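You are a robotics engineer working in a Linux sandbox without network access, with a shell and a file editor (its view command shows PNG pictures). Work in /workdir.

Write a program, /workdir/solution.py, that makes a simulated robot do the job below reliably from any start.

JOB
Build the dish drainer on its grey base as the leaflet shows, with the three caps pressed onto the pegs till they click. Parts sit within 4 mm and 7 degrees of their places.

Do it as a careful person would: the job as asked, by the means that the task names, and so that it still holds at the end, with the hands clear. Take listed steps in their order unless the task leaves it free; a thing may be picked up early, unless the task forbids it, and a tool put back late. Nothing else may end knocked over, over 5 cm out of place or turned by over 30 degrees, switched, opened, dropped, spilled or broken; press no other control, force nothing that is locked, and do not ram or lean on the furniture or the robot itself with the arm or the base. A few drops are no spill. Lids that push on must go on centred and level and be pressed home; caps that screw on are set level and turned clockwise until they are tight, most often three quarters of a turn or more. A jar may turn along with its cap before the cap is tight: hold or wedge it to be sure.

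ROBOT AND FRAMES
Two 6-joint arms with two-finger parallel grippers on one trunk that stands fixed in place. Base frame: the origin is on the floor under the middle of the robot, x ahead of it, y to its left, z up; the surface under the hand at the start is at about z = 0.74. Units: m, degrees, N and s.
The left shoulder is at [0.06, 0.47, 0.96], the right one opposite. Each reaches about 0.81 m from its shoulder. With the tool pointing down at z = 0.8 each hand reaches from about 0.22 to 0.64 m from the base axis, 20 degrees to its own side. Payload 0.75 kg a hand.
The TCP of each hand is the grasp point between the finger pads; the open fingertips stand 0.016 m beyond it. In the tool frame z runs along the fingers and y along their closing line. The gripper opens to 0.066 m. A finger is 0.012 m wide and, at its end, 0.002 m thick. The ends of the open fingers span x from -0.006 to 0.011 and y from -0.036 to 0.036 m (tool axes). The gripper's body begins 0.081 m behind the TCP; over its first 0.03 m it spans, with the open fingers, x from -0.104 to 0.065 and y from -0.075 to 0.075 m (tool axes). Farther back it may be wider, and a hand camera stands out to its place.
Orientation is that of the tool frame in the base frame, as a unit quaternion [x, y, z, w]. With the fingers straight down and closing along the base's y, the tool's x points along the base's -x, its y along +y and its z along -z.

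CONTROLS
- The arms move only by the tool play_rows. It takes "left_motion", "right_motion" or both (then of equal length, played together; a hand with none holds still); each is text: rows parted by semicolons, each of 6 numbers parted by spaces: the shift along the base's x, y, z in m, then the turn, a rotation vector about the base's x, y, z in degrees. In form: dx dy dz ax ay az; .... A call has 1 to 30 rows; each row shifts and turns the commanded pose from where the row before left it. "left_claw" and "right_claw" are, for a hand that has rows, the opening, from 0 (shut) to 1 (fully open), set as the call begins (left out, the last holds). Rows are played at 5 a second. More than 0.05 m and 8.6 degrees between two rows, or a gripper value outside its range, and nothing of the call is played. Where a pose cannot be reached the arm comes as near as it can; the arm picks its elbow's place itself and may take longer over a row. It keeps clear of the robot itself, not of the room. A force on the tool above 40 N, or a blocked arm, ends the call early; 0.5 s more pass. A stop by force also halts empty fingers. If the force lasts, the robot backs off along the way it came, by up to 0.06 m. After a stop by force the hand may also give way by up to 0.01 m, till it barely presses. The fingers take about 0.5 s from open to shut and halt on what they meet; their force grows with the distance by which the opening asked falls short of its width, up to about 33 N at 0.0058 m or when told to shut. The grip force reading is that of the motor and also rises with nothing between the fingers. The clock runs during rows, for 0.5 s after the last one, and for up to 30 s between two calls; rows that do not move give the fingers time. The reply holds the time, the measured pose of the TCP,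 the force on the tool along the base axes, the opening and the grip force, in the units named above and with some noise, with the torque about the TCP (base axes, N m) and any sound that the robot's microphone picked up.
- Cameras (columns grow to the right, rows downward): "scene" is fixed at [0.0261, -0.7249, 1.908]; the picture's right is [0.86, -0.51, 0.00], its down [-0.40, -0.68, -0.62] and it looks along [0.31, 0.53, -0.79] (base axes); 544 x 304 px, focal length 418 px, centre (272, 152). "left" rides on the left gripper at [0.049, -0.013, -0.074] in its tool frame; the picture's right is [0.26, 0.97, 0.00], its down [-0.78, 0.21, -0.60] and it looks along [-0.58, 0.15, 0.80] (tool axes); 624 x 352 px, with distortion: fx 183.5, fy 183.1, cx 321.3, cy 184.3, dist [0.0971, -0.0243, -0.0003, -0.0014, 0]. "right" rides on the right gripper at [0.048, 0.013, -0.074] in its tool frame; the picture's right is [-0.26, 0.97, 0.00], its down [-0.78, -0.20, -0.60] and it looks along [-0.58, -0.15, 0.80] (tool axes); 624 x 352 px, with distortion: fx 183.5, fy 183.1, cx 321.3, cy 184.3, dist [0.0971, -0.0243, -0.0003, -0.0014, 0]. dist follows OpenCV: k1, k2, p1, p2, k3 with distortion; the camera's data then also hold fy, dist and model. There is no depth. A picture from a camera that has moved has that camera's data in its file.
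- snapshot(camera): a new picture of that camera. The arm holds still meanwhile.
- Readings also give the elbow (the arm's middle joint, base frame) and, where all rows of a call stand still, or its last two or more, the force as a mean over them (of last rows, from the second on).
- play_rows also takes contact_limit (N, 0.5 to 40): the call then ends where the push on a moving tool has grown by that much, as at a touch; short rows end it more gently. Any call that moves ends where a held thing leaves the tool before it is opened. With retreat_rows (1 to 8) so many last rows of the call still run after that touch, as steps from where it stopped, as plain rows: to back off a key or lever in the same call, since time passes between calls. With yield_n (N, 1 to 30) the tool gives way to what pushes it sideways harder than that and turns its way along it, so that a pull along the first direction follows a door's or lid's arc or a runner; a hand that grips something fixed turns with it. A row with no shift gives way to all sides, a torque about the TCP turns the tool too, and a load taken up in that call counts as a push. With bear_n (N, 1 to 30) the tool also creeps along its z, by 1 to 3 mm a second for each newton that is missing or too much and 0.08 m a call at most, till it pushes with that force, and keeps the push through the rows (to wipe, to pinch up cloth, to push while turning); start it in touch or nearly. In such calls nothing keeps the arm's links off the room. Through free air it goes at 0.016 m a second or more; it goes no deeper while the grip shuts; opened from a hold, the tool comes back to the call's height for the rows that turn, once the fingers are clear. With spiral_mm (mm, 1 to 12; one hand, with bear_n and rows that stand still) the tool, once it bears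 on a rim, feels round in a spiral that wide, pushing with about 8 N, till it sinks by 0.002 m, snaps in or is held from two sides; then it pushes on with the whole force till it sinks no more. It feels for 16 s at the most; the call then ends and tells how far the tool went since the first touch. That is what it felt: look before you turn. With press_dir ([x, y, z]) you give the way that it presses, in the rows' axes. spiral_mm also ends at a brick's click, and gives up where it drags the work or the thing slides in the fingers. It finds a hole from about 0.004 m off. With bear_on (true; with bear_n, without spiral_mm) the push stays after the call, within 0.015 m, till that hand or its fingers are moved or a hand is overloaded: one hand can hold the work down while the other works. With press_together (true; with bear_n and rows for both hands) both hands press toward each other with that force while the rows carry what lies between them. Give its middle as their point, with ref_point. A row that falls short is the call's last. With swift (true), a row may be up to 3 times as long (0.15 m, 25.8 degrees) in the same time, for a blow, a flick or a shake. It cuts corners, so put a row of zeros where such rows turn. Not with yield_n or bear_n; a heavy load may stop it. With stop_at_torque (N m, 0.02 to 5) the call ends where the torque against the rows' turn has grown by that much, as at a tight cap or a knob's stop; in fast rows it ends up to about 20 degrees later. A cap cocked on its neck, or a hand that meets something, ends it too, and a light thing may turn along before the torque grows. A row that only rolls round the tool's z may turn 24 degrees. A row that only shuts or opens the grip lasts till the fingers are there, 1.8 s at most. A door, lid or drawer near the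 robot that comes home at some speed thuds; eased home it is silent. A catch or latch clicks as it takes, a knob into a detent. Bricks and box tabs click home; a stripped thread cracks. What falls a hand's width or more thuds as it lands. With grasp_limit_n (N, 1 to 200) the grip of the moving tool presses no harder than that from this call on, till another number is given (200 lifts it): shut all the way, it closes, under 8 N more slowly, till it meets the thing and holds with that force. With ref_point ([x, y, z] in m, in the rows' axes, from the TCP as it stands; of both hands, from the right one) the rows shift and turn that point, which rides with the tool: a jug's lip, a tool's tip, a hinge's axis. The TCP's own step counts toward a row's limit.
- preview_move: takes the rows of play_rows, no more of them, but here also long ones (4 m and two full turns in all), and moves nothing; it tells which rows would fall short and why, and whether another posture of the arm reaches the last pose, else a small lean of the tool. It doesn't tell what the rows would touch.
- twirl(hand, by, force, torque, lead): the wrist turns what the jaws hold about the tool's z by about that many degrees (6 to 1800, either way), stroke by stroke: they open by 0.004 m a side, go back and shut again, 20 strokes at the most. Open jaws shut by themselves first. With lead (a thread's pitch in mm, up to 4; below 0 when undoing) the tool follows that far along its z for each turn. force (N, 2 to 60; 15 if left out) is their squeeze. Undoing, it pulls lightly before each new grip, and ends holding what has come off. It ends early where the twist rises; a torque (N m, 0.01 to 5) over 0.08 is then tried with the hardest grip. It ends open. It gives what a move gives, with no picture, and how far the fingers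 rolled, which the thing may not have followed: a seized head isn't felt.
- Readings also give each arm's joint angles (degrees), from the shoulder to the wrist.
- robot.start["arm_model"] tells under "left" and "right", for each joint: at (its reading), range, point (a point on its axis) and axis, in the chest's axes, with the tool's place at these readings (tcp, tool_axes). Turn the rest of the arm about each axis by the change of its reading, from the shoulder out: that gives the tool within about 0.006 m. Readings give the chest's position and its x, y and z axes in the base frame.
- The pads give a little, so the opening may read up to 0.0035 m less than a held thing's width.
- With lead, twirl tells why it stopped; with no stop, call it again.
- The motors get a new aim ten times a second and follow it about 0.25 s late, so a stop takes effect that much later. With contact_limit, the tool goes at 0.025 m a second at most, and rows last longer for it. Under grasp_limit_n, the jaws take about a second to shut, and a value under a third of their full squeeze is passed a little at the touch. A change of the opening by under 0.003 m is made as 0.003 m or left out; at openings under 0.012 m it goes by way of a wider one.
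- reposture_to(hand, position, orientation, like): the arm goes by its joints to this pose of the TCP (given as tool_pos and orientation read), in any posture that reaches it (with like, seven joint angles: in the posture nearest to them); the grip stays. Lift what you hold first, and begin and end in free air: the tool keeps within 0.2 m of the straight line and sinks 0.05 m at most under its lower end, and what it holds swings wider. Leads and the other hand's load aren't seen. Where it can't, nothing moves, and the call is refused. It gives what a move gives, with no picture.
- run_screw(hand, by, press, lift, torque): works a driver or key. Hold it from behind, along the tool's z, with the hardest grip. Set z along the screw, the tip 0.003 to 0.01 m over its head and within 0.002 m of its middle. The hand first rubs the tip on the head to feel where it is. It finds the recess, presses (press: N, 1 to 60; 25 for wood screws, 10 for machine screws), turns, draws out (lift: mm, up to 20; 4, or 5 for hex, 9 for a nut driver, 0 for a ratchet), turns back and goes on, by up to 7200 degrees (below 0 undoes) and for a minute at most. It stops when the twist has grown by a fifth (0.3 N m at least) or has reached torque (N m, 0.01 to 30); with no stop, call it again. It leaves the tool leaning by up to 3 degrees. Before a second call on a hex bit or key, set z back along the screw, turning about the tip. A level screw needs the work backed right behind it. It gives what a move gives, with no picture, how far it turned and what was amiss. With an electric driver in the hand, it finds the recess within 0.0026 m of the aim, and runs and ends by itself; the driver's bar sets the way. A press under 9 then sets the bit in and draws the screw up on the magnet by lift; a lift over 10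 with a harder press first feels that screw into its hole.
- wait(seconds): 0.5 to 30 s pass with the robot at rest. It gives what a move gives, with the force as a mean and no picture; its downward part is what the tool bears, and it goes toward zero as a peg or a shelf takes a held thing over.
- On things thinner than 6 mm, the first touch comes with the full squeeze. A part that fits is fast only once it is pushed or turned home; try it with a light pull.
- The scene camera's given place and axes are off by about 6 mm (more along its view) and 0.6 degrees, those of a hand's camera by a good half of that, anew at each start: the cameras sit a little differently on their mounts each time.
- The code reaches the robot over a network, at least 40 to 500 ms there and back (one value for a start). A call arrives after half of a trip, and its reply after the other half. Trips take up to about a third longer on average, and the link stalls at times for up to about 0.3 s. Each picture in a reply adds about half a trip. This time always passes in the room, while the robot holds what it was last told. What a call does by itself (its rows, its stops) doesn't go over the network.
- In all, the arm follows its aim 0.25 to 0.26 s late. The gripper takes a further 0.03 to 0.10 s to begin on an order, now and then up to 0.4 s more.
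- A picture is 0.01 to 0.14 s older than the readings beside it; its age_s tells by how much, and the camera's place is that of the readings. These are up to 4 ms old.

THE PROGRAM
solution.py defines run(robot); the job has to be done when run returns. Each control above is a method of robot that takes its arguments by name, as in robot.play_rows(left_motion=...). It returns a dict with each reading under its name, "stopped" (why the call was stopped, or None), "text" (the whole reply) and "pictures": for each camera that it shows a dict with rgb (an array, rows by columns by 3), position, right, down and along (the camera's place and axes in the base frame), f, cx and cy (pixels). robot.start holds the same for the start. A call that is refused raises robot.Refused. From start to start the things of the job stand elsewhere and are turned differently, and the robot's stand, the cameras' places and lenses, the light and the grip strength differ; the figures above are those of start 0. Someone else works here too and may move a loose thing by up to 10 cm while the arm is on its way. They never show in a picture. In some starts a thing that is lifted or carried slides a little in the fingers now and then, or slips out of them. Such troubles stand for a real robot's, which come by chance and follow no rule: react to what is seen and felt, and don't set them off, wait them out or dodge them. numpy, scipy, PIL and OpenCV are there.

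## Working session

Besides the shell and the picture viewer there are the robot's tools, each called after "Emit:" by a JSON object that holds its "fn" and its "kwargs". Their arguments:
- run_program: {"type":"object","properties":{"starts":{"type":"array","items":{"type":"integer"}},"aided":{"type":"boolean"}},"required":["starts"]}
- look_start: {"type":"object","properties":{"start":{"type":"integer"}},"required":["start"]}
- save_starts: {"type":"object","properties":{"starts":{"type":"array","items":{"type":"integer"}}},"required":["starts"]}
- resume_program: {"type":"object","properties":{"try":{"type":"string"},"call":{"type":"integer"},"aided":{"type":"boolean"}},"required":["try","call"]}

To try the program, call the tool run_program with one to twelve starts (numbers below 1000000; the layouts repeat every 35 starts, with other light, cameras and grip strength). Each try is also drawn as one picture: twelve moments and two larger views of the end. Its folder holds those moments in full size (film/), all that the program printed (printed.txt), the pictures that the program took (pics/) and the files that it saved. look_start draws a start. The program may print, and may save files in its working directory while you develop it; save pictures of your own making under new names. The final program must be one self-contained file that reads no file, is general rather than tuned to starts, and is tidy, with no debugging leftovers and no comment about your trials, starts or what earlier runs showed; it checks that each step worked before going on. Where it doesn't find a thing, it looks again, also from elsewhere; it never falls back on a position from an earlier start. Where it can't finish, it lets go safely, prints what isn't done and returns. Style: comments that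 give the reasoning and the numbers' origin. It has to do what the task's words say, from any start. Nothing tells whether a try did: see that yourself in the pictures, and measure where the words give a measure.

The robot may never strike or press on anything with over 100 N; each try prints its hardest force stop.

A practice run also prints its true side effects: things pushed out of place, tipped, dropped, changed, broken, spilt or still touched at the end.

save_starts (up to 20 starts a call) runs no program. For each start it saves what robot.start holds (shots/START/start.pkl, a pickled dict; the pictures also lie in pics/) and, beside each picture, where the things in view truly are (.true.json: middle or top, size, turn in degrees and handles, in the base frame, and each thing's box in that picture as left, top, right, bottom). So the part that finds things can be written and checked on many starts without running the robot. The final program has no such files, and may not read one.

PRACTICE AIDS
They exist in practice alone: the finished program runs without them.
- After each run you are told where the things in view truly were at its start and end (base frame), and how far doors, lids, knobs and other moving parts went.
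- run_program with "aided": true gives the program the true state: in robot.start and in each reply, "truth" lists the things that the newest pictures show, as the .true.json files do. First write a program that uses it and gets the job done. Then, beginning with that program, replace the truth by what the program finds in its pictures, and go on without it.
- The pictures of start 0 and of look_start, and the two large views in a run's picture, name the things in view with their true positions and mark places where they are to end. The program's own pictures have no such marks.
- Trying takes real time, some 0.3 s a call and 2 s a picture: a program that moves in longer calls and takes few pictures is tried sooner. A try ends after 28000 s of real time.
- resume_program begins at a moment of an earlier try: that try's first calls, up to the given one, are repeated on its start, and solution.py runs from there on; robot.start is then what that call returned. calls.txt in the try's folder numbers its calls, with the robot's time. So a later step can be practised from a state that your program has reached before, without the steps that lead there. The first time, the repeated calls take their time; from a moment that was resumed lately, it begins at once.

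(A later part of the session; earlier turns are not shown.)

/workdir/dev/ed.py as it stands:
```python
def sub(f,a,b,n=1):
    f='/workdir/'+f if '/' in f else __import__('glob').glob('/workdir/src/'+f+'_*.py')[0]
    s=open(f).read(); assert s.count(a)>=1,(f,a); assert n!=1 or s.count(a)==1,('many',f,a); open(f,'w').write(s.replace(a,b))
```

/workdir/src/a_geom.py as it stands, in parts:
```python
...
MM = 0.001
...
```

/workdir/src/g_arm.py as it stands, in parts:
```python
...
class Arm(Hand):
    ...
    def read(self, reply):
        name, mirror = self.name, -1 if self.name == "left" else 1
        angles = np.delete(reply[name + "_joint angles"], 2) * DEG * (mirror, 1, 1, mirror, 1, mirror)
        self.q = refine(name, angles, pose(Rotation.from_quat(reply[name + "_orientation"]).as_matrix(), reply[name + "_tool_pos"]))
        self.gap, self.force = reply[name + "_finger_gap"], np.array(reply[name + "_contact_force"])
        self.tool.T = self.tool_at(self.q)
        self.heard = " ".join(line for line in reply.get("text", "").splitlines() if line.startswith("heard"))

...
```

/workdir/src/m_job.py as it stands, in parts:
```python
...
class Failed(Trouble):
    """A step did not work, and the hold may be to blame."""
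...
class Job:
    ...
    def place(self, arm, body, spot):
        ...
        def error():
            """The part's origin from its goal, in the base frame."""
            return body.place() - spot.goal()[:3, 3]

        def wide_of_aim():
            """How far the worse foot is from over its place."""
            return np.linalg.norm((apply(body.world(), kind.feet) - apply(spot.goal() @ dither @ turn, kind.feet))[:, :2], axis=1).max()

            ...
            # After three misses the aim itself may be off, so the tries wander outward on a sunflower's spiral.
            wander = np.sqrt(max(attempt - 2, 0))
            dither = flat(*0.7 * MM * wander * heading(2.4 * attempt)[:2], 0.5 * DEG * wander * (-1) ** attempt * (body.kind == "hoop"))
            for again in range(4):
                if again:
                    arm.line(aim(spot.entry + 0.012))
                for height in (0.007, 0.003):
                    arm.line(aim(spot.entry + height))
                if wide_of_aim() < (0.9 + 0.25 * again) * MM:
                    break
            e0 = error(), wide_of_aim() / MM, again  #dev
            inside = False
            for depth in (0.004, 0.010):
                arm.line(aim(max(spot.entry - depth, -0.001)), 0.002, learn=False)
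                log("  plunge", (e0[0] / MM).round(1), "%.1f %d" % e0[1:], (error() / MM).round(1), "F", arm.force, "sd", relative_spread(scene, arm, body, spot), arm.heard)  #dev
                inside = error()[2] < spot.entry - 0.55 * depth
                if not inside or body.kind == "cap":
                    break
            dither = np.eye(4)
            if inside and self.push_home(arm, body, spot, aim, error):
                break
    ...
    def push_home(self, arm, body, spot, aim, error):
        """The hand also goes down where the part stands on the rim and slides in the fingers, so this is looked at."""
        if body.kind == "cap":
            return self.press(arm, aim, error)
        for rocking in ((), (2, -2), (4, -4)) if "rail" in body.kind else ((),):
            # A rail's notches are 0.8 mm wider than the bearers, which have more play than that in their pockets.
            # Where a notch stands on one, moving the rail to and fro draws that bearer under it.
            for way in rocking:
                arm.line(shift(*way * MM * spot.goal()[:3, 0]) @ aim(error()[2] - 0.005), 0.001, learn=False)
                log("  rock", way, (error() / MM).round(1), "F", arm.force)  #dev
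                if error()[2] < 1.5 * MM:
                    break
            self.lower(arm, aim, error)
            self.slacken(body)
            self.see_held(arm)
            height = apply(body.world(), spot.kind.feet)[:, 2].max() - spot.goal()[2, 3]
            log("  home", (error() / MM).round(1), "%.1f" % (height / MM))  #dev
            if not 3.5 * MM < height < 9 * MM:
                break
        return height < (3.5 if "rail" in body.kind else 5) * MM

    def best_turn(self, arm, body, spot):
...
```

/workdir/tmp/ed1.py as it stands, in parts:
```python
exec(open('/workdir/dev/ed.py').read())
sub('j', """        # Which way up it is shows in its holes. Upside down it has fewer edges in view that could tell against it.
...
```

```bash
cd /workdir; python3 - <<'E'
exec(open('/workdir/dev/ed.py').read())
sub('m','''                if wide_of_aim() < (0.9 + 0.25 * again) * MM:
                    break
''','''                if wide_of_aim() < (0.9 + 0.25 * again) * MM:
                    break
            if wide_of_aim() > 4 * MM:      # a part that has turned in the fingers can put its place out of reach
                raise Failed("the %s does not get over its place" % body.kind)
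''')
sub('m','''        return height < (3.5 if "rail" in body.kind else 5) * MM
''','''        return height < (3.5 if "rail" in body.kind else 5) * MM and np.linalg.norm(error()[:2]) < 6 * MM
''')
E
cat src/h_find.py; cat tmp/s9.py
```

```text
# ----------------------------------------------------------------------------
# Finding things: the pictures are laid onto a level plane, where a part's
# outline from above is tried at every place and heading.
# ----------------------------------------------------------------------------
CELL = 0.003


class Plane:
    """A grid of cells between two corners."""

    def __init__(self, low, high, cell=CELL):
        self.low, self.cell = np.array(low[:2], float), cell
        self.size = tuple(np.ceil((np.array(high[:2]) - self.low) / cell).astype(int))
        self.xy = self.low + cell * np.stack(np.indices(self.size), -1)

    def lay(self, world, pictures, z, image, hidden=None):
        """The mean of image(picture) at the height z, and whether each cell was seen. Near and steep views count most."""
        points = np.dstack([self.xy, np.full(self.size, z)]).astype(np.float32)
        total, weights = np.zeros((2, *self.size), np.float32)
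        for picture in pictures:
            world.pose_hands(picture)
            C = picture.hand.camera.world()
            X = apply(inv(C), points)
            uv, seen = picture.look_up(X)
            if hidden is not None:
                seen &= cv2.remap(hidden[picture], uv / 2, None, cv2.INTER_NEAREST) > X[..., 2] - 0.01
            weight = seen * (0.3 * (C[2, 3] - z) / (X * X).sum(2)) ** 2
            total += weight * cv2.remap(image(picture), uv, None, cv2.INTER_LINEAR)
            weights += weight
        world.pose_hands()
        return total / (weights + 1e-9), np.minimum(weights / 0.02, 1)

    def at(self, values, points):
        """The values of the cells under these points; 0 outside."""
        cell = np.rint((np.asarray(points)[..., :2] - self.low) / self.cell).astype(int)
        inside = ((cell >= 0) & (cell < self.size)).all(-1)
        return values[tuple(np.moveaxis(np.clip(cell, 0, np.subtract(self.size, 1)), -1, 0))] * inside


def align(world, pictures, plane):
    """A first fit of the arms' errors that needs no model: laid onto the table, all pictures have to show the same
    patches of pine, of grey and of things at all. They start up to 5 cm apart, so the patches are blurred at first."""
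    saved, x, eye = world.save(), np.zeros(len(world.P)), np.eye(len(world.P))
    columns = np.flatnonzero(np.diag(world.P))
    for blur in np.geomspace(0.03, 0.007, 8):
        H, g = np.zeros_like(eye), np.zeros(len(eye))
        for height, image in ((0.014, lambda p: p.like[PINE]), (0.012, lambda p: p.like[GREY]), (0.008, lambda p: 1 - p.bare)):
            z = TABLE_Z + height
            value, seen = np.moveaxis([plane.lay(world, [picture], z, image) for picture in pictures], 1, 0)
            value, seen = (ndimage.gaussian_filter(a, blur / plane.cell, axes=(1, 2)) for a in (value * seen, seen))
            value, weight = value / (seen + 1e-6), seen ** 4 + 1e-9
            mean = np.average(value, 0, weight)
            slope = np.stack([np.average(d, 0, weight) for d in np.gradient(value, plane.cell, axis=(1, 2))], -1)
            used = (np.linalg.norm(slope, axis=-1) > 0.06 / blur) & (np.sort(weight, 0)[-2] > 0.01)
            X, slope, e = np.c_[plane.xy[used], np.full(used.sum(), z)], slope[used], (value - mean)[:, used]
            J = np.zeros((len(pictures), len(X), len(eye)))
            for rows, picture in zip(J, pictures):
                world.pose_hands(picture)
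                ray, T = X - picture.hand.camera.place(), picture.hand.tool.T
                way = np.c_[slope, -(slope * ray[:, :2]).sum(1) / ray[:, 2]] @ T[:3, :3]
                for node, M in picture.hand.sensitivity(picture.angles[picture.hand.name]).items():
                    rows[:, world.block(node)] = np.c_[way, np.cross(apply(inv(T), X), way)] @ M
            # Cells within some four blurs of each other count as one, which is sure to a quarter of a full step.
            weight = weight[:, used] / (1 + (e / 0.15) ** 2) * (plane.cell / (4 * blur) / 0.25) ** 2
            J = J[..., columns]
            J = (J - (J * weight[..., None]).sum(0) / weight.sum(0)[:, None]).reshape(-1, len(columns))
            H[np.ix_(columns, columns)] += J.T @ (J * weight.reshape(-1, 1))
            g[columns] += J.T @ (weight * e).ravel()
        x = np.linalg.solve(eye + world.P @ H, world.P @ (g + H @ x))
        world.shift_from(saved, x)
    world.P = np.linalg.solve(eye + world.P @ H / 4, world.P)
    world.pose_hands()


def outline_from_above(shape, rest):
    """A part lying in the pose 'rest': its own colour's cells round their middle, and that middle."""
    half = int(np.linalg.norm(shape.high - shape.low) / CELL) + 8
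    xy = CELL * (np.stack(np.indices((2 * half + 1,) * 2), -1).reshape(-1, 2) - half)
    hits = []
    for z in (50.0, -50.0):     # from so far off the rays are as good as parallel
        depth, material = shape.cast(apply(inv(rest), z * UP), np.c_[xy, np.full(len(xy), -z)] @ rest[:3, :3])
        hits.append(z * (1 - depth[material == shape.material]))
        cells = (material == shape.material).reshape(2 * half + 1, -1)
    middle = np.rint(np.argwhere(cells).mean(0)).astype(int)
    size = int(np.linalg.norm(np.argwhere(cells) - middle, axis=1).max()) + 7
    cells = np.pad(cells, size)[middle[0]:middle[0] + 2 * size + 1, middle[1]:middle[1] + 2 * size + 1]
    return cells, np.r_[(middle - half) * CELL, (hits[0].mean() + hits[1].mean()) / 2]


def find(world, pictures, kind, plane, rest=shift(0, 0, TABLE_Z), allowed=1.0, count=4):
    """The best poses of a part that lies like 'rest', with their scores: 1.5 where its colour fills the
    outline and no more, 0.5 in a wide patch of that colour. What known bodies explain counts for nothing."""
    shape = SHAPES[kind]
    cells, middle = outline_from_above(shape, rest)
    outside = ndimage.distance_transform_edt(~cells)
    ring = (outside > 1.5) & (outside < 5.5)
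    template = (cells / cells.sum() - 0.5 * ring / ring.sum()).astype(np.float32)
    hidden = {}
    for picture in pictures:
        depth, material, _ = (a.reshape(-1, (picture.width + 1) // 2) for a in world.render(picture))
        explained = np.isin(material, (shape.material, GLOSS, PAPER))
        if shape.material in (GREY, WALNUT):    # the tray and the holder show only between what stands in them
            explained |= (picture.like[PINE] + picture.like[TEAL])[::2, ::2] > 0.5
        hidden[picture] = np.where(ndimage.binary_dilation(explained), 0, np.minimum(depth, 9)).astype(np.float32)
    like, seen = plane.lay(world, pictures, middle[2], lambda p: p.like[shape.material], hidden)
    evidence = ((2 * soft(like, 0.1, 0.6) - 1) * seen).astype(np.float32)
    radius = len(cells) // 2
    turns = 1 if ring.sum() and np.ptp(np.linalg.norm(np.argwhere(ring) - radius, axis=1)) < 5.5 else int(1.2 * radius)
    best, best_yaw = np.full(plane.size, -9.0), np.zeros(plane.size)
    for yaw in np.arange(turns) * np.pi / turns:
        turned = cv2.warpAffine(template, cv2.getRotationMatrix2D((radius, radius), yaw / DEG, 1), template.shape)
        score = cv2.filter2D(evidence, -1, turned, borderType=cv2.BORDER_CONSTANT)
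        best_yaw[score > best], best = yaw, np.maximum(best, score)
    best = np.where(allowed, best, -9)
    peaks = np.argwhere(best == ndimage.maximum_filter(best, 7))
    peaks = peaks[np.argsort(-best[tuple(peaks.T)])[:count]]
    return [(best[i, j], flat(*plane.xy[i, j], best_yaw[i, j]) @ shift(*-middle[:2]) @ rest) for i, j in peaks]


def find_leaflet(world, pictures, tray):
    """It stands behind the tray and leans back by 30 degrees. On its plane its print falls on the same places in all pictures."""
    points = np.stack(np.meshgrid(0, np.arange(-0.38, 0.38, 0.008), np.arange(0.02, 0.22, 0.008), indexing="ij"), -1)[0]
    views = []
    for picture in pictures:
        world.pose_hands(picture)
        views.append((picture, inv(picture.hand.camera.world()), cv2.GaussianBlur(picture.light, (0, 0), 1)))
    world.pose_hands()

    def agreement(x, yaw):
        """How well the pictures agree in the best stretch of the print's width, and the pose for that."""
        T, details, counts = flat(x, tray[1], yaw, TABLE_Z) @ pose(rot([0, 30 * DEG, 0])), [], -1
        for picture, C, light in views:
            uv, seen = picture.look_up(apply(C @ T, points))
            value = cv2.remap(light, uv, None, cv2.INTER_LINEAR)
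            details.append(np.clip(value - cv2.GaussianBlur(value, (0, 0), 4), -0.3, 0.3) * seen)
            counts = counts + seen
        shared = (np.sum(details, 0) ** 2 - np.square(details).sum(0)) / np.maximum(counts * (counts + 1), 2)
        stretches = np.convolve(shared.sum(1), np.ones(50), "same")
        return stretches.max(), x, yaw, T @ shift(0.05, points[stretches.argmax(), 0, 1], 0)

    best = (0, tray[0] + 0.225, 0.0)
    for step, count in ((1, 7), (0.3, 2)):
        best = max((agreement(best[1] + 0.015 * step * i, best[2] + 5 * DEG * step * j)
                    for i in range(-count, count + 1) for j in range(-3, 4)), key=lambda option: option[0])
    return best[3]


def best_views(world, pictures, body, count):
    """The pictures that show most of the body."""
    shown = []
    for picture in pictures:
        world.pose_hands(picture)
        C = picture.hand.camera.world()
        X = apply(inv(C) @ body.world(), body.shape.P)
        uv, inside = picture.project(X)
        inside[inside] = picture.free[tuple(uv[inside, ::-1].astype(int).T)]
        shown.append(inside.mean() * (C[2, 3] - TABLE_Z) / (X * X).sum(1).mean())
    world.pose_hands()
    return [pictures[i] for i in np.argsort(shown)[::-1][:count] if shown[i] > 0.3 * max(shown)]


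def colour_share(world, pictures, bodies):
    """Which share of what should show of the bodies has their colour; each has a vote for each picture that shows it."""
    seen = [support[body] for support in map(world.support, pictures) for body in bodies]
    shares = [share for pixels, share in seen if pixels >= 12]
    return np.mean(shares) if shares else 0.0


def hole_contrast(world, pictures, shape, T):
    """How much darker than just beside them the pictures are where a part at T would show its holes."""
    contrasts, beside = [], min(0.012, 0.75 * shape.high[0])
    for picture in pictures:
        world.pose_hands(picture)
        for hole in shape.holes:
            C = inv(T) @ picture.hand.camera.world()
            uv, inside = picture.project(apply(inv(C), hole + np.outer((0, -beside, beside), (1, 0, 0))))
            facing = unit(C[:3, 3] - hole)[2] * (1 if hole[2] else -1) > 0.15
            if facing and inside.all() and picture.free[tuple(uv[:, ::-1].astype(int).T)].all():
                light = ndimage.map_coordinates(picture.light, uv[:, ::-1].T, order=1)
                contrasts.append(np.clip(light[1:].min() - light[0], -0.1, 0.3))
    world.pose_hands()
    return np.sum(contrasts) / (len(contrasts) + 1)


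class Clues:
    """Where pictures show a part's colour that no known body explains (1), cannot tell (0) or show another (-1).
    From these a part is found that lies anyhow, as after a fall."""

    def __init__(self, world, pictures, shape):
        self.shape, self.views = shape, []
        alike = (TEAL, GLOSS, PAPER) if shape.material in (TEAL, GLOSS) else (shape.material, PAPER)
        for picture in pictures:
            depth, material, _ = (a.reshape(-1, (picture.width + 1) // 2) for a in world.render(picture))
            value = 2 * soft(picture.like[shape.material], 0.1, 0.6) - 1
            explained = picture.full_size(ndimage.binary_dilation(np.isin(material, alike))) > 0
            value = (np.where(explained, np.minimum(value, 0), value) * picture.free).astype(np.float32)
            self.views.append((picture, inv(picture.hand.camera.world()), value, np.minimum(depth, 9).astype(np.float32)))
        world.pose_hands()

    def at(self, points, blur=0.0):
        """The mean clue for rows of points. 'blur' (px) lets a colour count from that far off."""
        total = np.zeros(points.shape[:2], np.float32)
        for picture, C, value, depth in self.views:
            X = apply(C, points)
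            uv, seen = picture.look_up(X)
            if blur:
                value = cv2.GaussianBlur(cv2.dilate(value, np.ones((int(blur) | 1,) * 2, np.uint8)), (0, 0), blur / 2)
            seen &= cv2.remap(depth, uv / 2, None, cv2.INTER_NEAREST) > X[..., 2] - 0.003
            total += cv2.remap(value, uv, None, cv2.INTER_LINEAR) * seen
        return np.where(points[..., 2] < TABLE_Z - 0.002, -1, total / len(self.views))

    def peaks(self, low, high, count=3):
        """The likeliest places between two corners of the table, up to the drainer's height."""
        plane, heights = Plane(low, high, 0.005), TABLE_Z + np.arange(0.006, 0.13, 0.005)
        clues = np.stack([self.at(np.dstack([plane.xy, np.full(plane.size, z)])) for z in heights], -1)
        clues = ndimage.gaussian_filter(np.maximum(clues, 0), 0.7, mode="nearest")
        peaks = np.argwhere((clues == ndimage.maximum_filter(clues, 9)) & (clues > 0.08))
        peaks = peaks[np.argsort(-clues[tuple(peaks.T)])[:count]]
        return [np.r_[plane.xy[i, j], heights[k]] for i, j, k in peaks]

    def best_pose(self, place):
        """Breeds poses that touch the place till the part's skin lies on its colour in all pictures.
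        Returns the best with its mean clue."""
        random, skin = np.random.default_rng(0), self.shape.skin()
        middle = skin.mean(0)
        skin = skin - middle
        size = np.linalg.norm(skin, axis=1).max()
        turns = Rotation.random(3000, random)
        places = place - turns.apply(skin[random.integers(len(skin), size=len(turns))])
        for step, blur in zip(np.geomspace(0.1 * size + 0.003, 0.0005, 10), (9, 7, 5, 5, 3, 3, 0, 0, 0, 0)):
            score = self.at(places[:, None] + skin @ turns.as_matrix().swapaxes(1, 2), blur).mean(1)
            order = np.argsort(-score)
            best = score[order[0]], pose(turns[order[0]].as_matrix(), places[order[0]]) @ shift(*-middle)
            parents = order[np.arange(600) % 30]
            noise = step * random.normal(size=(2, 600, 3)) * (np.arange(600) >= 30)[:, None]
            levers = np.sqrt((skin ** 2).sum(1).mean() - (skin ** 2).mean(0))
            turns, places = turns[parents] * Rotation.from_rotvec(0.7 * noise[0] / levers), places[parents] + noise[1]
        return best
from sv import *
import resource
run=sys.argv[1]
start=pickle.load(open(f'runs/{run}/start.pkl','rb'))
files=sorted(f for f in glob.glob(f'runs/{run}/pics/*.png') if '/000_' not in f and 'scene' not in f)[:12]
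class Rb: n=0; last={}; truth=[]
r=Rb(); r.start=start; DEV['robot']=r
job=Job(r); sc=job.scene
def sweep():
    pics=[]
    for f in files:
        name='left' if 'left' in f else 'right'; arm=job.arms[name]; d=picture_data(f)
        for o in job.arms.values():
            o.q=inverse(o.name,pose(pointing(), SHOULDER[o.name] * (1, 1.1, 1) + (0.2, 0, 0.07)))
        arm.q=inverse(name,Picture(d).given@inv(arm.given_mount))
        pics.append(sc.take(arm,d))
    return pics
job.sweep=sweep; job.park=lambda arm:None
t=time.time()
import faulthandler; faulthandler.dump_traceback_later(100,exit=True)
try: job.survey()
except Exception as e: print(repr(e))
print(time.time()-t, resource.getrusage(0).ru_maxrss/1e3,'MB')
for l in LOG[:50]: print(l[:120])
```

```bash
cd /workdir; cat src/j_scene.py
```

```text
# ----------------------------------------------------------------------------
# The things of this job, and how they are told in a set of pictures
# ----------------------------------------------------------------------------
AREA = Plane((0.1, -0.85), (0.92, 0.9))     # all that the arms reach, with room for a bar's far end
FROM_SHOULDERS = np.array([np.linalg.norm(AREA.xy - SHOULDER[name][:2], axis=-1) for name in HANDS])
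BETWEEN_ARMS = FROM_SHOULDERS.max(0) < 0.9      # the tray stands before the robot
SURE, LIKELY = 1.5, 1.25    # of 2 for edges and colour; the leaflet's pictures of the parts get up to 1.4 from afar

# Where hoops and pegs stand in their holder; a hoop's holes are narrow, a peg can lean by 3 degrees.
HOLDER_SLOTS = {"hoop": [flat(0.044 * i, 0.028, 90 * DEG, 0.005) for i in range(-2, 3)],
                "peg": [shift(0.066 * i, -0.065, 0.005) for i in range(-1, 2)]}
IN_HOLE = {"hoop": sigma(0.4, 0.4, 0.3, 1.5, 0.2, 0.4), "peg": sigma(0.4, 0.4, 0.3, 1.5, 1.5, 0)}


STANDS_ON = {"hoop rail": "bearer", "peg rail": "bearer", "hoop": "hoop rail", "peg": "peg rail", "cap": "peg", "cup": "peg rail"}


def look_alikes(body, T):
    """The poses that leave a part's colour about where it is at T. A hoop's colour is that of its sleeve alone,
    a bar most likely lies on one of its faces, and a cap is nearly a ball."""
    middle = shift(*body.shape.skin().mean(0) * (0, 0, 1))
    if body.kind == "cap":
        turns = [(0, 0), (0, 180)] + [(yaw, 90) for yaw in range(0, 360, 45)]
        return [T] + [flat(*(T @ middle)[:2, 3], yaw * DEG, (T @ middle)[2, 3]) @ pose(rot([0, tilt * DEG, 0])) @ inv(middle)
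                      for yaw, tilt in turns]
    rolls = np.linspace(0, 2 * np.pi, 36 if body.kind == "hoop" else 4 if body.shape.boxes else 2, endpoint=False)
    if body.shape.boxes:
        off = wrap(np.arctan2(T[2, 1], T[2, 2]), np.pi / 2)
        rolls = np.r_[rolls - off, rolls[:4 * (abs(off) > 8 * DEG)]]
    return [T @ middle @ pose(rot([roll, 0, 0])) @ inv(middle) for roll in rolls]


class Spot:
    """A place for a part: its pose under a parent, how deep it goes in there, and the part that is in it."""

    def __init__(self, kind, T, parent=None, entry=0.0):
        self.kind, self.T, self.parent, self.entry = kind, T, parent, entry
        self.supports, self.body = [], None

    def goal(self):
        """A seat follows the parts under it, which have some play in their own seats."""
        if not self.supports or any(seat.body is None for seat in self.supports):
            return self.T if self.parent is None else self.parent.world() @ self.T
        poses = [seat.body.world() @ inv(seat.T) @ self.T for seat in self.supports]
        if len(poses) == 1:
            return poses[0]
        a, b = (apply(T, (apply(inv(self.T), seat.T[:3, 3])[0], 0, 0)) for T, seat in zip(poses, self.supports))
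        return flat(*(a + b)[:2] / 2, np.arctan2(*(b - a)[1::-1]), (self.parent.world() @ self.T)[2, 3])


class Scene(World):
    def __init__(self):
        super().__init__()
        counts = {"tray": 1, "holder": 1, **{kind: len(seats) for kind, seats in STEPS}}
        self.parts = {kind: [self.add(Node(kind, np.eye(4), None, kind), np.zeros(6)) for _ in range(n)]
                      for kind, n in counts.items()}
        self.tray, self.holder = self.parts["tray"][0], self.parts["holder"][0]
        self.rails = self.parts["hoop rail"] + self.parts["peg rail"]
        self.edge, self.table, self.reachable = 0.0, None, BETWEEN_ARMS
        self.seats = {}
        for kind, poses in STEPS:
            self.seats[kind] = [Spot(KINDS[kind], T, self.tray, KINDS[kind].entry) for T in poses]
            for i, seat in enumerate(self.seats[kind]):
                below = self.seats.get(STANDS_ON.get(kind), [])
                seat.supports = below[i:i + 1] if kind == "cap" else below
        self.slots = {kind: [Spot(KINDS[kind], T, self.holder, 0.019) for T in poses] for kind, poses in HOLDER_SLOTS.items()}
        for kind, slots in self.slots.items():
            for slot, body in zip(slots, self.parts[kind]):
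                slot.body, body.T, body.parent = body, slot.T, self.holder

    def missing(self):
        return [body for bodies in self.parts.values() for body in bodies if body not in self.bodies]

    def unfilled(self):
        """The kinds of the empty seats, in the leaflet's order."""
        return [kind for kind, seats in self.seats.items() for seat in seats if seat.body is None]

    def spots(self, kind):
        """The seats and slots for this sort of part, as far as what carries them is there."""
        return [spot for spot in self.seats.get(kind, []) + self.slots.get(kind, []) if all(seat.body for seat in spot.supports)]

    def spot_of(self, body):
        return next((spot for spot in self.seats.get(body.kind, []) + self.slots.get(body.kind, []) if spot.body is body), None)

    def under(self, body):
        """All that a part rests on. If it is in its place, so are they."""
        spot = self.spot_of(body)
        below = [seat.body for seat in spot.supports if seat.body] if spot else []
        return {*body.chain()[1:], *below}.union(*map(self.under, below))

    def vacate(self, body):
        if spot := self.spot_of(body):
            spot.body = None

    @contextlib.contextmanager
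    def imagined(self):
        saved = self.save()
        spots = {spot: spot.body for spots in (*self.seats.values(), *self.slots.values()) for spot in spots}
        yield
        self.restore(saved)
        for spot, body in spots.items():
            spot.body = body

    def imagine(self, body, spot):
        self.vacate(body)
        body.T, body.parent, spot.body = spot.T, spot.parent, body

    def lose(self, body):
        """The body is not where it was thought; that place is kept as where to look first."""
        self.forget(body)
        self.vacate(body)
        body.T, body.parent, body.doubts = body.world(), None, 0

    def settle(self, body):
        """Tells from a part's pose whether it is home in a seat or slot, stands on the table or lies astray."""
        X, feet = body.world(), KINDS[body.kind].feet
        self.vacate(body)
        body.handling = handling(body.kind, X)
        lean = np.cross(X[:3, 2], UP)
        upright = pose(rot(lean) @ X[:3, :3], X[:3, 3])
        for spot in self.spots(body.kind):
            goal = spot.goal()
            # Of the headings in which the part looks alike it takes the seat's, since other seats follow it.
            turn = max(spot.kind.turns, key=lambda turn: goal[:3, 0] @ (X @ turn)[:3, 0])
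            off = apply(X @ turn, feet) - apply(goal, feet)
            # A seat leaves under 2 mm of play, and what stands on its rim is 7 mm higher at least; so a part that
            # is no higher than its seat is in it. One that others are seated on is there, however little of it shows.
            measure = 1 + 2 * any(seat.body and spot in seat.supports for seats in self.seats.values() for seat in seats)
            near = -0.01 < off[:, 2].min() and off[:, 2].max() < 0.0035 * measure and np.linalg.norm(off[:, :2], axis=1).max() < 0.0045 * measure
            if spot.body is None and near and X[2, 2] > np.cos(5 * DEG * measure):
                T = shift(0, 0, goal[2, 3] - X[2, 3]) @ (X if body.kind in IN_HOLE else upright) @ turn
                spot.body = body
                return self.put(body, inv(spot.parent.world()) @ T, IN_HOLE.get(body.kind, level(0.7, 0.3)), spot.parent)
        for floor, parent in ((TABLE_Z, None), (TABLE_Z + 0.006, self.tray)):
            if np.abs(apply(X, feet)[:, 2] - floor).max() < 0.0028 and X[2, 2] > np.cos(5 * DEG):
                T = shift(0, 0, floor - X[2, 3]) @ upright
                return self.put(body, T if parent is None else inv(parent.T) @ T, level(1, 0.5), parent)
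        if len(body.handling.turns) > 2:    # a round part is described with its y level, so that a grasp closes level
            X = X @ flat(0, 0, np.arctan2(-X[2, 1], -X[2, 0]))
        return self.put(body, X, sigma(1.5, 1.5, 1.5, 2, 2, 1))

    def obstacles(self, *without):
        return Obstacles((body.shape, body.world()) for body in self.bodies + self.scenery if body not in without)

    def prior(self, body):
        return IN_HOLE[body.kind] if body.parent is self.holder else level(6, 3)

    def find_edge(self, pictures):
        """The table's near edge runs across, somewhere before the tray: the floor turns to bare top there."""
        bare, seen = AREA.lay(self, pictures, TABLE_Z, lambda picture: picture.bare)
        x, y = AREA.xy[:, 0, 0], AREA.xy[0, :, 1]
        middle = np.abs(y - self.tray.T[1, 3]) < 0.4
        share = (bare * seen)[:, middle].sum(1) / (seen[:, middle].sum(1) + 5)
        rise = np.convolve(share, np.repeat([1, -1], 8), "same") * (x < self.tray.T[0, 3] - 0.1)
        self.edge = x[np.argmax(rise)]
        self.reachable = (x > self.edge)[:, None] & (np.abs(y - self.tray.T[1, 3]) < 0.7) & (FROM_SHOULDERS.min(0) < 0.8)

    def bound_table(self, pictures):
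        """Things are put down between those that stood there and on bare top that adjoins them, up to 25 mm
        from its end. Not behind the tray: the leaflet leans there."""
        bare, seen = AREA.lay(self, pictures, TABLE_Z, lambda picture: picture.bare)
        x, y, back = AREA.xy[:, 0, 0], AREA.xy[0, :, 1], self.tray.T[0, 3] + 0.13
        taken = np.concatenate([apply(body.world(), body.shape.P)[:, 1] for body in self.bodies])
        between = (y > taken.min() - 0.02) & (y < taken.max() + 0.02)
        stretches = ndimage.label(between | ((bare * (seen > 0.1))[(x > self.edge + 0.02) & (x < back)].mean(0) > 0.8))[0]
        top = y[stretches == stretches[between][0]]
        self.table = np.array([(self.edge, min(top[0] + 0.025, taken.min())), (back, max(top[-1] - 0.025, taken.max()))])

    def riders(self, body):
        return [one for ones in self.parts.values() for one in ones if one.parent is body]

    def confirm(self, pictures, body, T, spread):
        """Tries the body near T. Returns how well its edges and its colour agree with the pictures, up to 2."""
        self.put(body, T, spread)
        for rider in self.riders(body):
            self.put(rider, rider.T, IN_HOLE.get(rider.kind, level(1, 0.5)) / 3, body)
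        views, group = best_views(self, pictures, body, 3), [body] + self.riders(body)
        shown, fitting = np.array(list(self.fit(views, group, scan=True).values())).T
        fitting, colour = shown @ fitting / (shown.sum() + 1), colour_share(self, views, group)
        log("confirm %s %s: %.0f %.2f colour %.2f" % (body.kind, body.place().round(3), shown.sum(), fitting, colour))  #dev
        if fitting < 0.3 or colour < 0.6 or self.table is None:
            return (fitting + colour) * (fitting > 0.3 and colour > 0.6)
        # Which way up it is shows in its holes. A pose that is not level has to fit clearly better than one that is.
        holes = max(hole_contrast(self, pictures, SHAPES[body.kind], body.T @ flat(0, 0, end)) for end in (0, np.pi))
        log("   holes %.2f up %.2f" % (holes, body.T[2, 2]))  #dev
        return fitting + colour + holes - 0.1 * (body in self.rails) - 0.08 * (body.T[2, 2] < np.cos(2 * DEG))

    def take_best(self, pictures, body, tries, close, enough=1.65):
        """Confirms the tries in turn till one is good enough, and keeps the best if it is sure. One that is only likely
        counts near the places looked at from 'close' by (anywhere if that is None); else it is where to look next."""
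        before = self.save()
        best = (LIKELY, before)
        for arguments in tries:
            quality = self.confirm(pictures, body, *arguments)
            if quality > best[0]:
                best = (quality, self.save())
            self.restore(before)
            if quality > enough:
                break
        T = best[1][0][body][0]
        near = close is None or any(np.linalg.norm(T[:3, 3] - place) < 0.15 for place in close)
        self.restore(best[1] if near or best[0] >= SURE else before)
        body.T, body.quality = T, best[0]
        return body in self.bodies

    def as_standing(self, pictures, body):
        """The tries for a body that stands on the table or on the tray's floor."""
        found = [T for score, T in find(self, pictures, body.kind, AREA, allowed=self.reachable) if score > 0.6]
        if body is self.holder:
            return [(T @ flat(0, 0, turn), level(8, 4)) for T in found[:2] for turn in (0, np.pi)]
        in_tray = [self.tray in self.bodies and (np.abs(apply(inv(self.tray.T), T[:3, 3])) < self.tray.shape.high).all() for T in found]
        return [(shift(0, 0, 0.006 * inside) @ T, level(6, 3)) for T, inside in zip(found, in_tray)]

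    def as_pushed(self, pictures, body):
        """The tray or the holder has not moved at all, or by 10 cm at most and with less than a quarter turn."""
        near = np.linalg.norm(AREA.xy - body.T[:2, 3], axis=-1) < 0.15
        found = [T @ flat(0, 0, np.pi * (T[:2, 0] @ body.T[:2, 0] < 0))
                 for _, T in find(self, pictures, body.kind, AREA, allowed=near)]
        return [(T, level(8, 4)) for T in [body.T] + found]

    def as_seated(self, body):
        """One that was lost over a seat may have fallen into it."""
        seats = [spot.goal() for spot in self.spots(body.kind) if spot.body is None and spot.parent in self.bodies]
        return [(shift(0, 0, 0.003) @ T, sigma(3, 3, 4, 3, 3, 2)) for T in seats if np.linalg.norm(T[:2, 3] - body.T[:2, 3]) < 0.04]

    def as_fallen(self, pictures, body):
        """A part that fell may lie anyhow. Where none is made out, the likeliest spot of its colour is where to look next."""
        clues = Clues(self, pictures, body.shape)
        places = clues.peaks(self.table[0] - (0, 0.02), self.table[1] + (0.05, 0.02))
        found = sorted((clues.best_pose(place) for place in places), key=lambda one: -one[0])
        log("clues", [(round(float(s), 2), X[:3, 3].round(3).tolist()) for s, X in found])  #dev
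        if found:
            body.T = found[0][1]
        return [(X, sigma(2, 2, 2, *[10 if body.kind == "cap" else 3] * 3)) for clue, T in found if clue > max(0.15, 0.7 * found[0][0])
                for X in look_alikes(body, T) if apply(X, body.shape.bulk[:, :3])[:, 2].min() > TABLE_Z - 0.006]

    def find_part(self, pictures, body, close):
        if self.table is None:
            return self.take_best(pictures, body, self.as_standing(pictures, body), close)
        if body.kind in HOLDER_SLOTS and self.take_best(pictures, body, self.as_seated(body), []):
            return True
        # On its side or upside down a part can pass for one that stands, so all ways are compared.
        tries = [] if body.kind in HOLDER_SLOTS else self.as_seated(body) + self.as_standing(pictures, body)[:3]
        return self.take_best(pictures, body, tries + self.as_fallen(pictures, body), close, 1.92 if body.shape.boxes else 2.5)

    def sort_rails(self, pictures, rails):
        """The rails differ by their holes alone, which also tell the peg rail's ends apart."""
        poses = [[rail.T, rail.T @ flat(0, 0, np.pi)] for rail in rails]
        views = [best_views(self, pictures, rail, 3) for rail in rails]
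        contrast = np.array([[[hole_contrast(self, seen, SHAPES[rail.kind], T) for T in both] for seen, both in zip(views, poses)]
                             for rail in rails])
        log("holes", str(contrast[-2:].astype(float).round(2).tolist()))  #dev
        for i, j in zip(*linear_sum_assignment(-contrast.max(2))):
            self.put(rails[i], poses[j][contrast[i, j].argmax()], level(2, 1))
            rails[i].shape = SHAPES[rails[i].kind]

    def find_parts(self, pictures, close):
        """Large things first: each makes the cameras' places surer and explains its colour away for the next."""
        tries = self.as_standing if self.table is None else self.as_pushed
        if self.tray not in self.bodies and not self.take_best(pictures, self.tray, tries(pictures, self.tray), None):
            return []
        if self.table is None:
            self.find_edge(pictures)
            self.scenery = [Node("leaflet", find_leaflet(self, pictures, self.tray.place()), None, "leaflet")]
        if self.holder not in self.bodies:
            self.take_best(pictures, self.holder, tries(pictures, self.holder), None)
        wanted = [body for body in self.rails + [one for kind in ("bearer", "hoop", "peg", "cup", "cap") for one in self.parts[kind]]
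                  if body not in self.bodies and body.parent is None]
        rails = [body for body in wanted if body in self.rails]
        for rail in rails:
            rail.shape = SHAPES["rail"]
        for body in wanted:
            self.find_part(pictures, body, close)
        if rails and all(rail in self.bodies for rail in rails):
            self.sort_rails(pictures, rails)
        else:
            for rail in rails:
                self.forget(rail)
        return [body for body in wanted if body in self.bodies]
```

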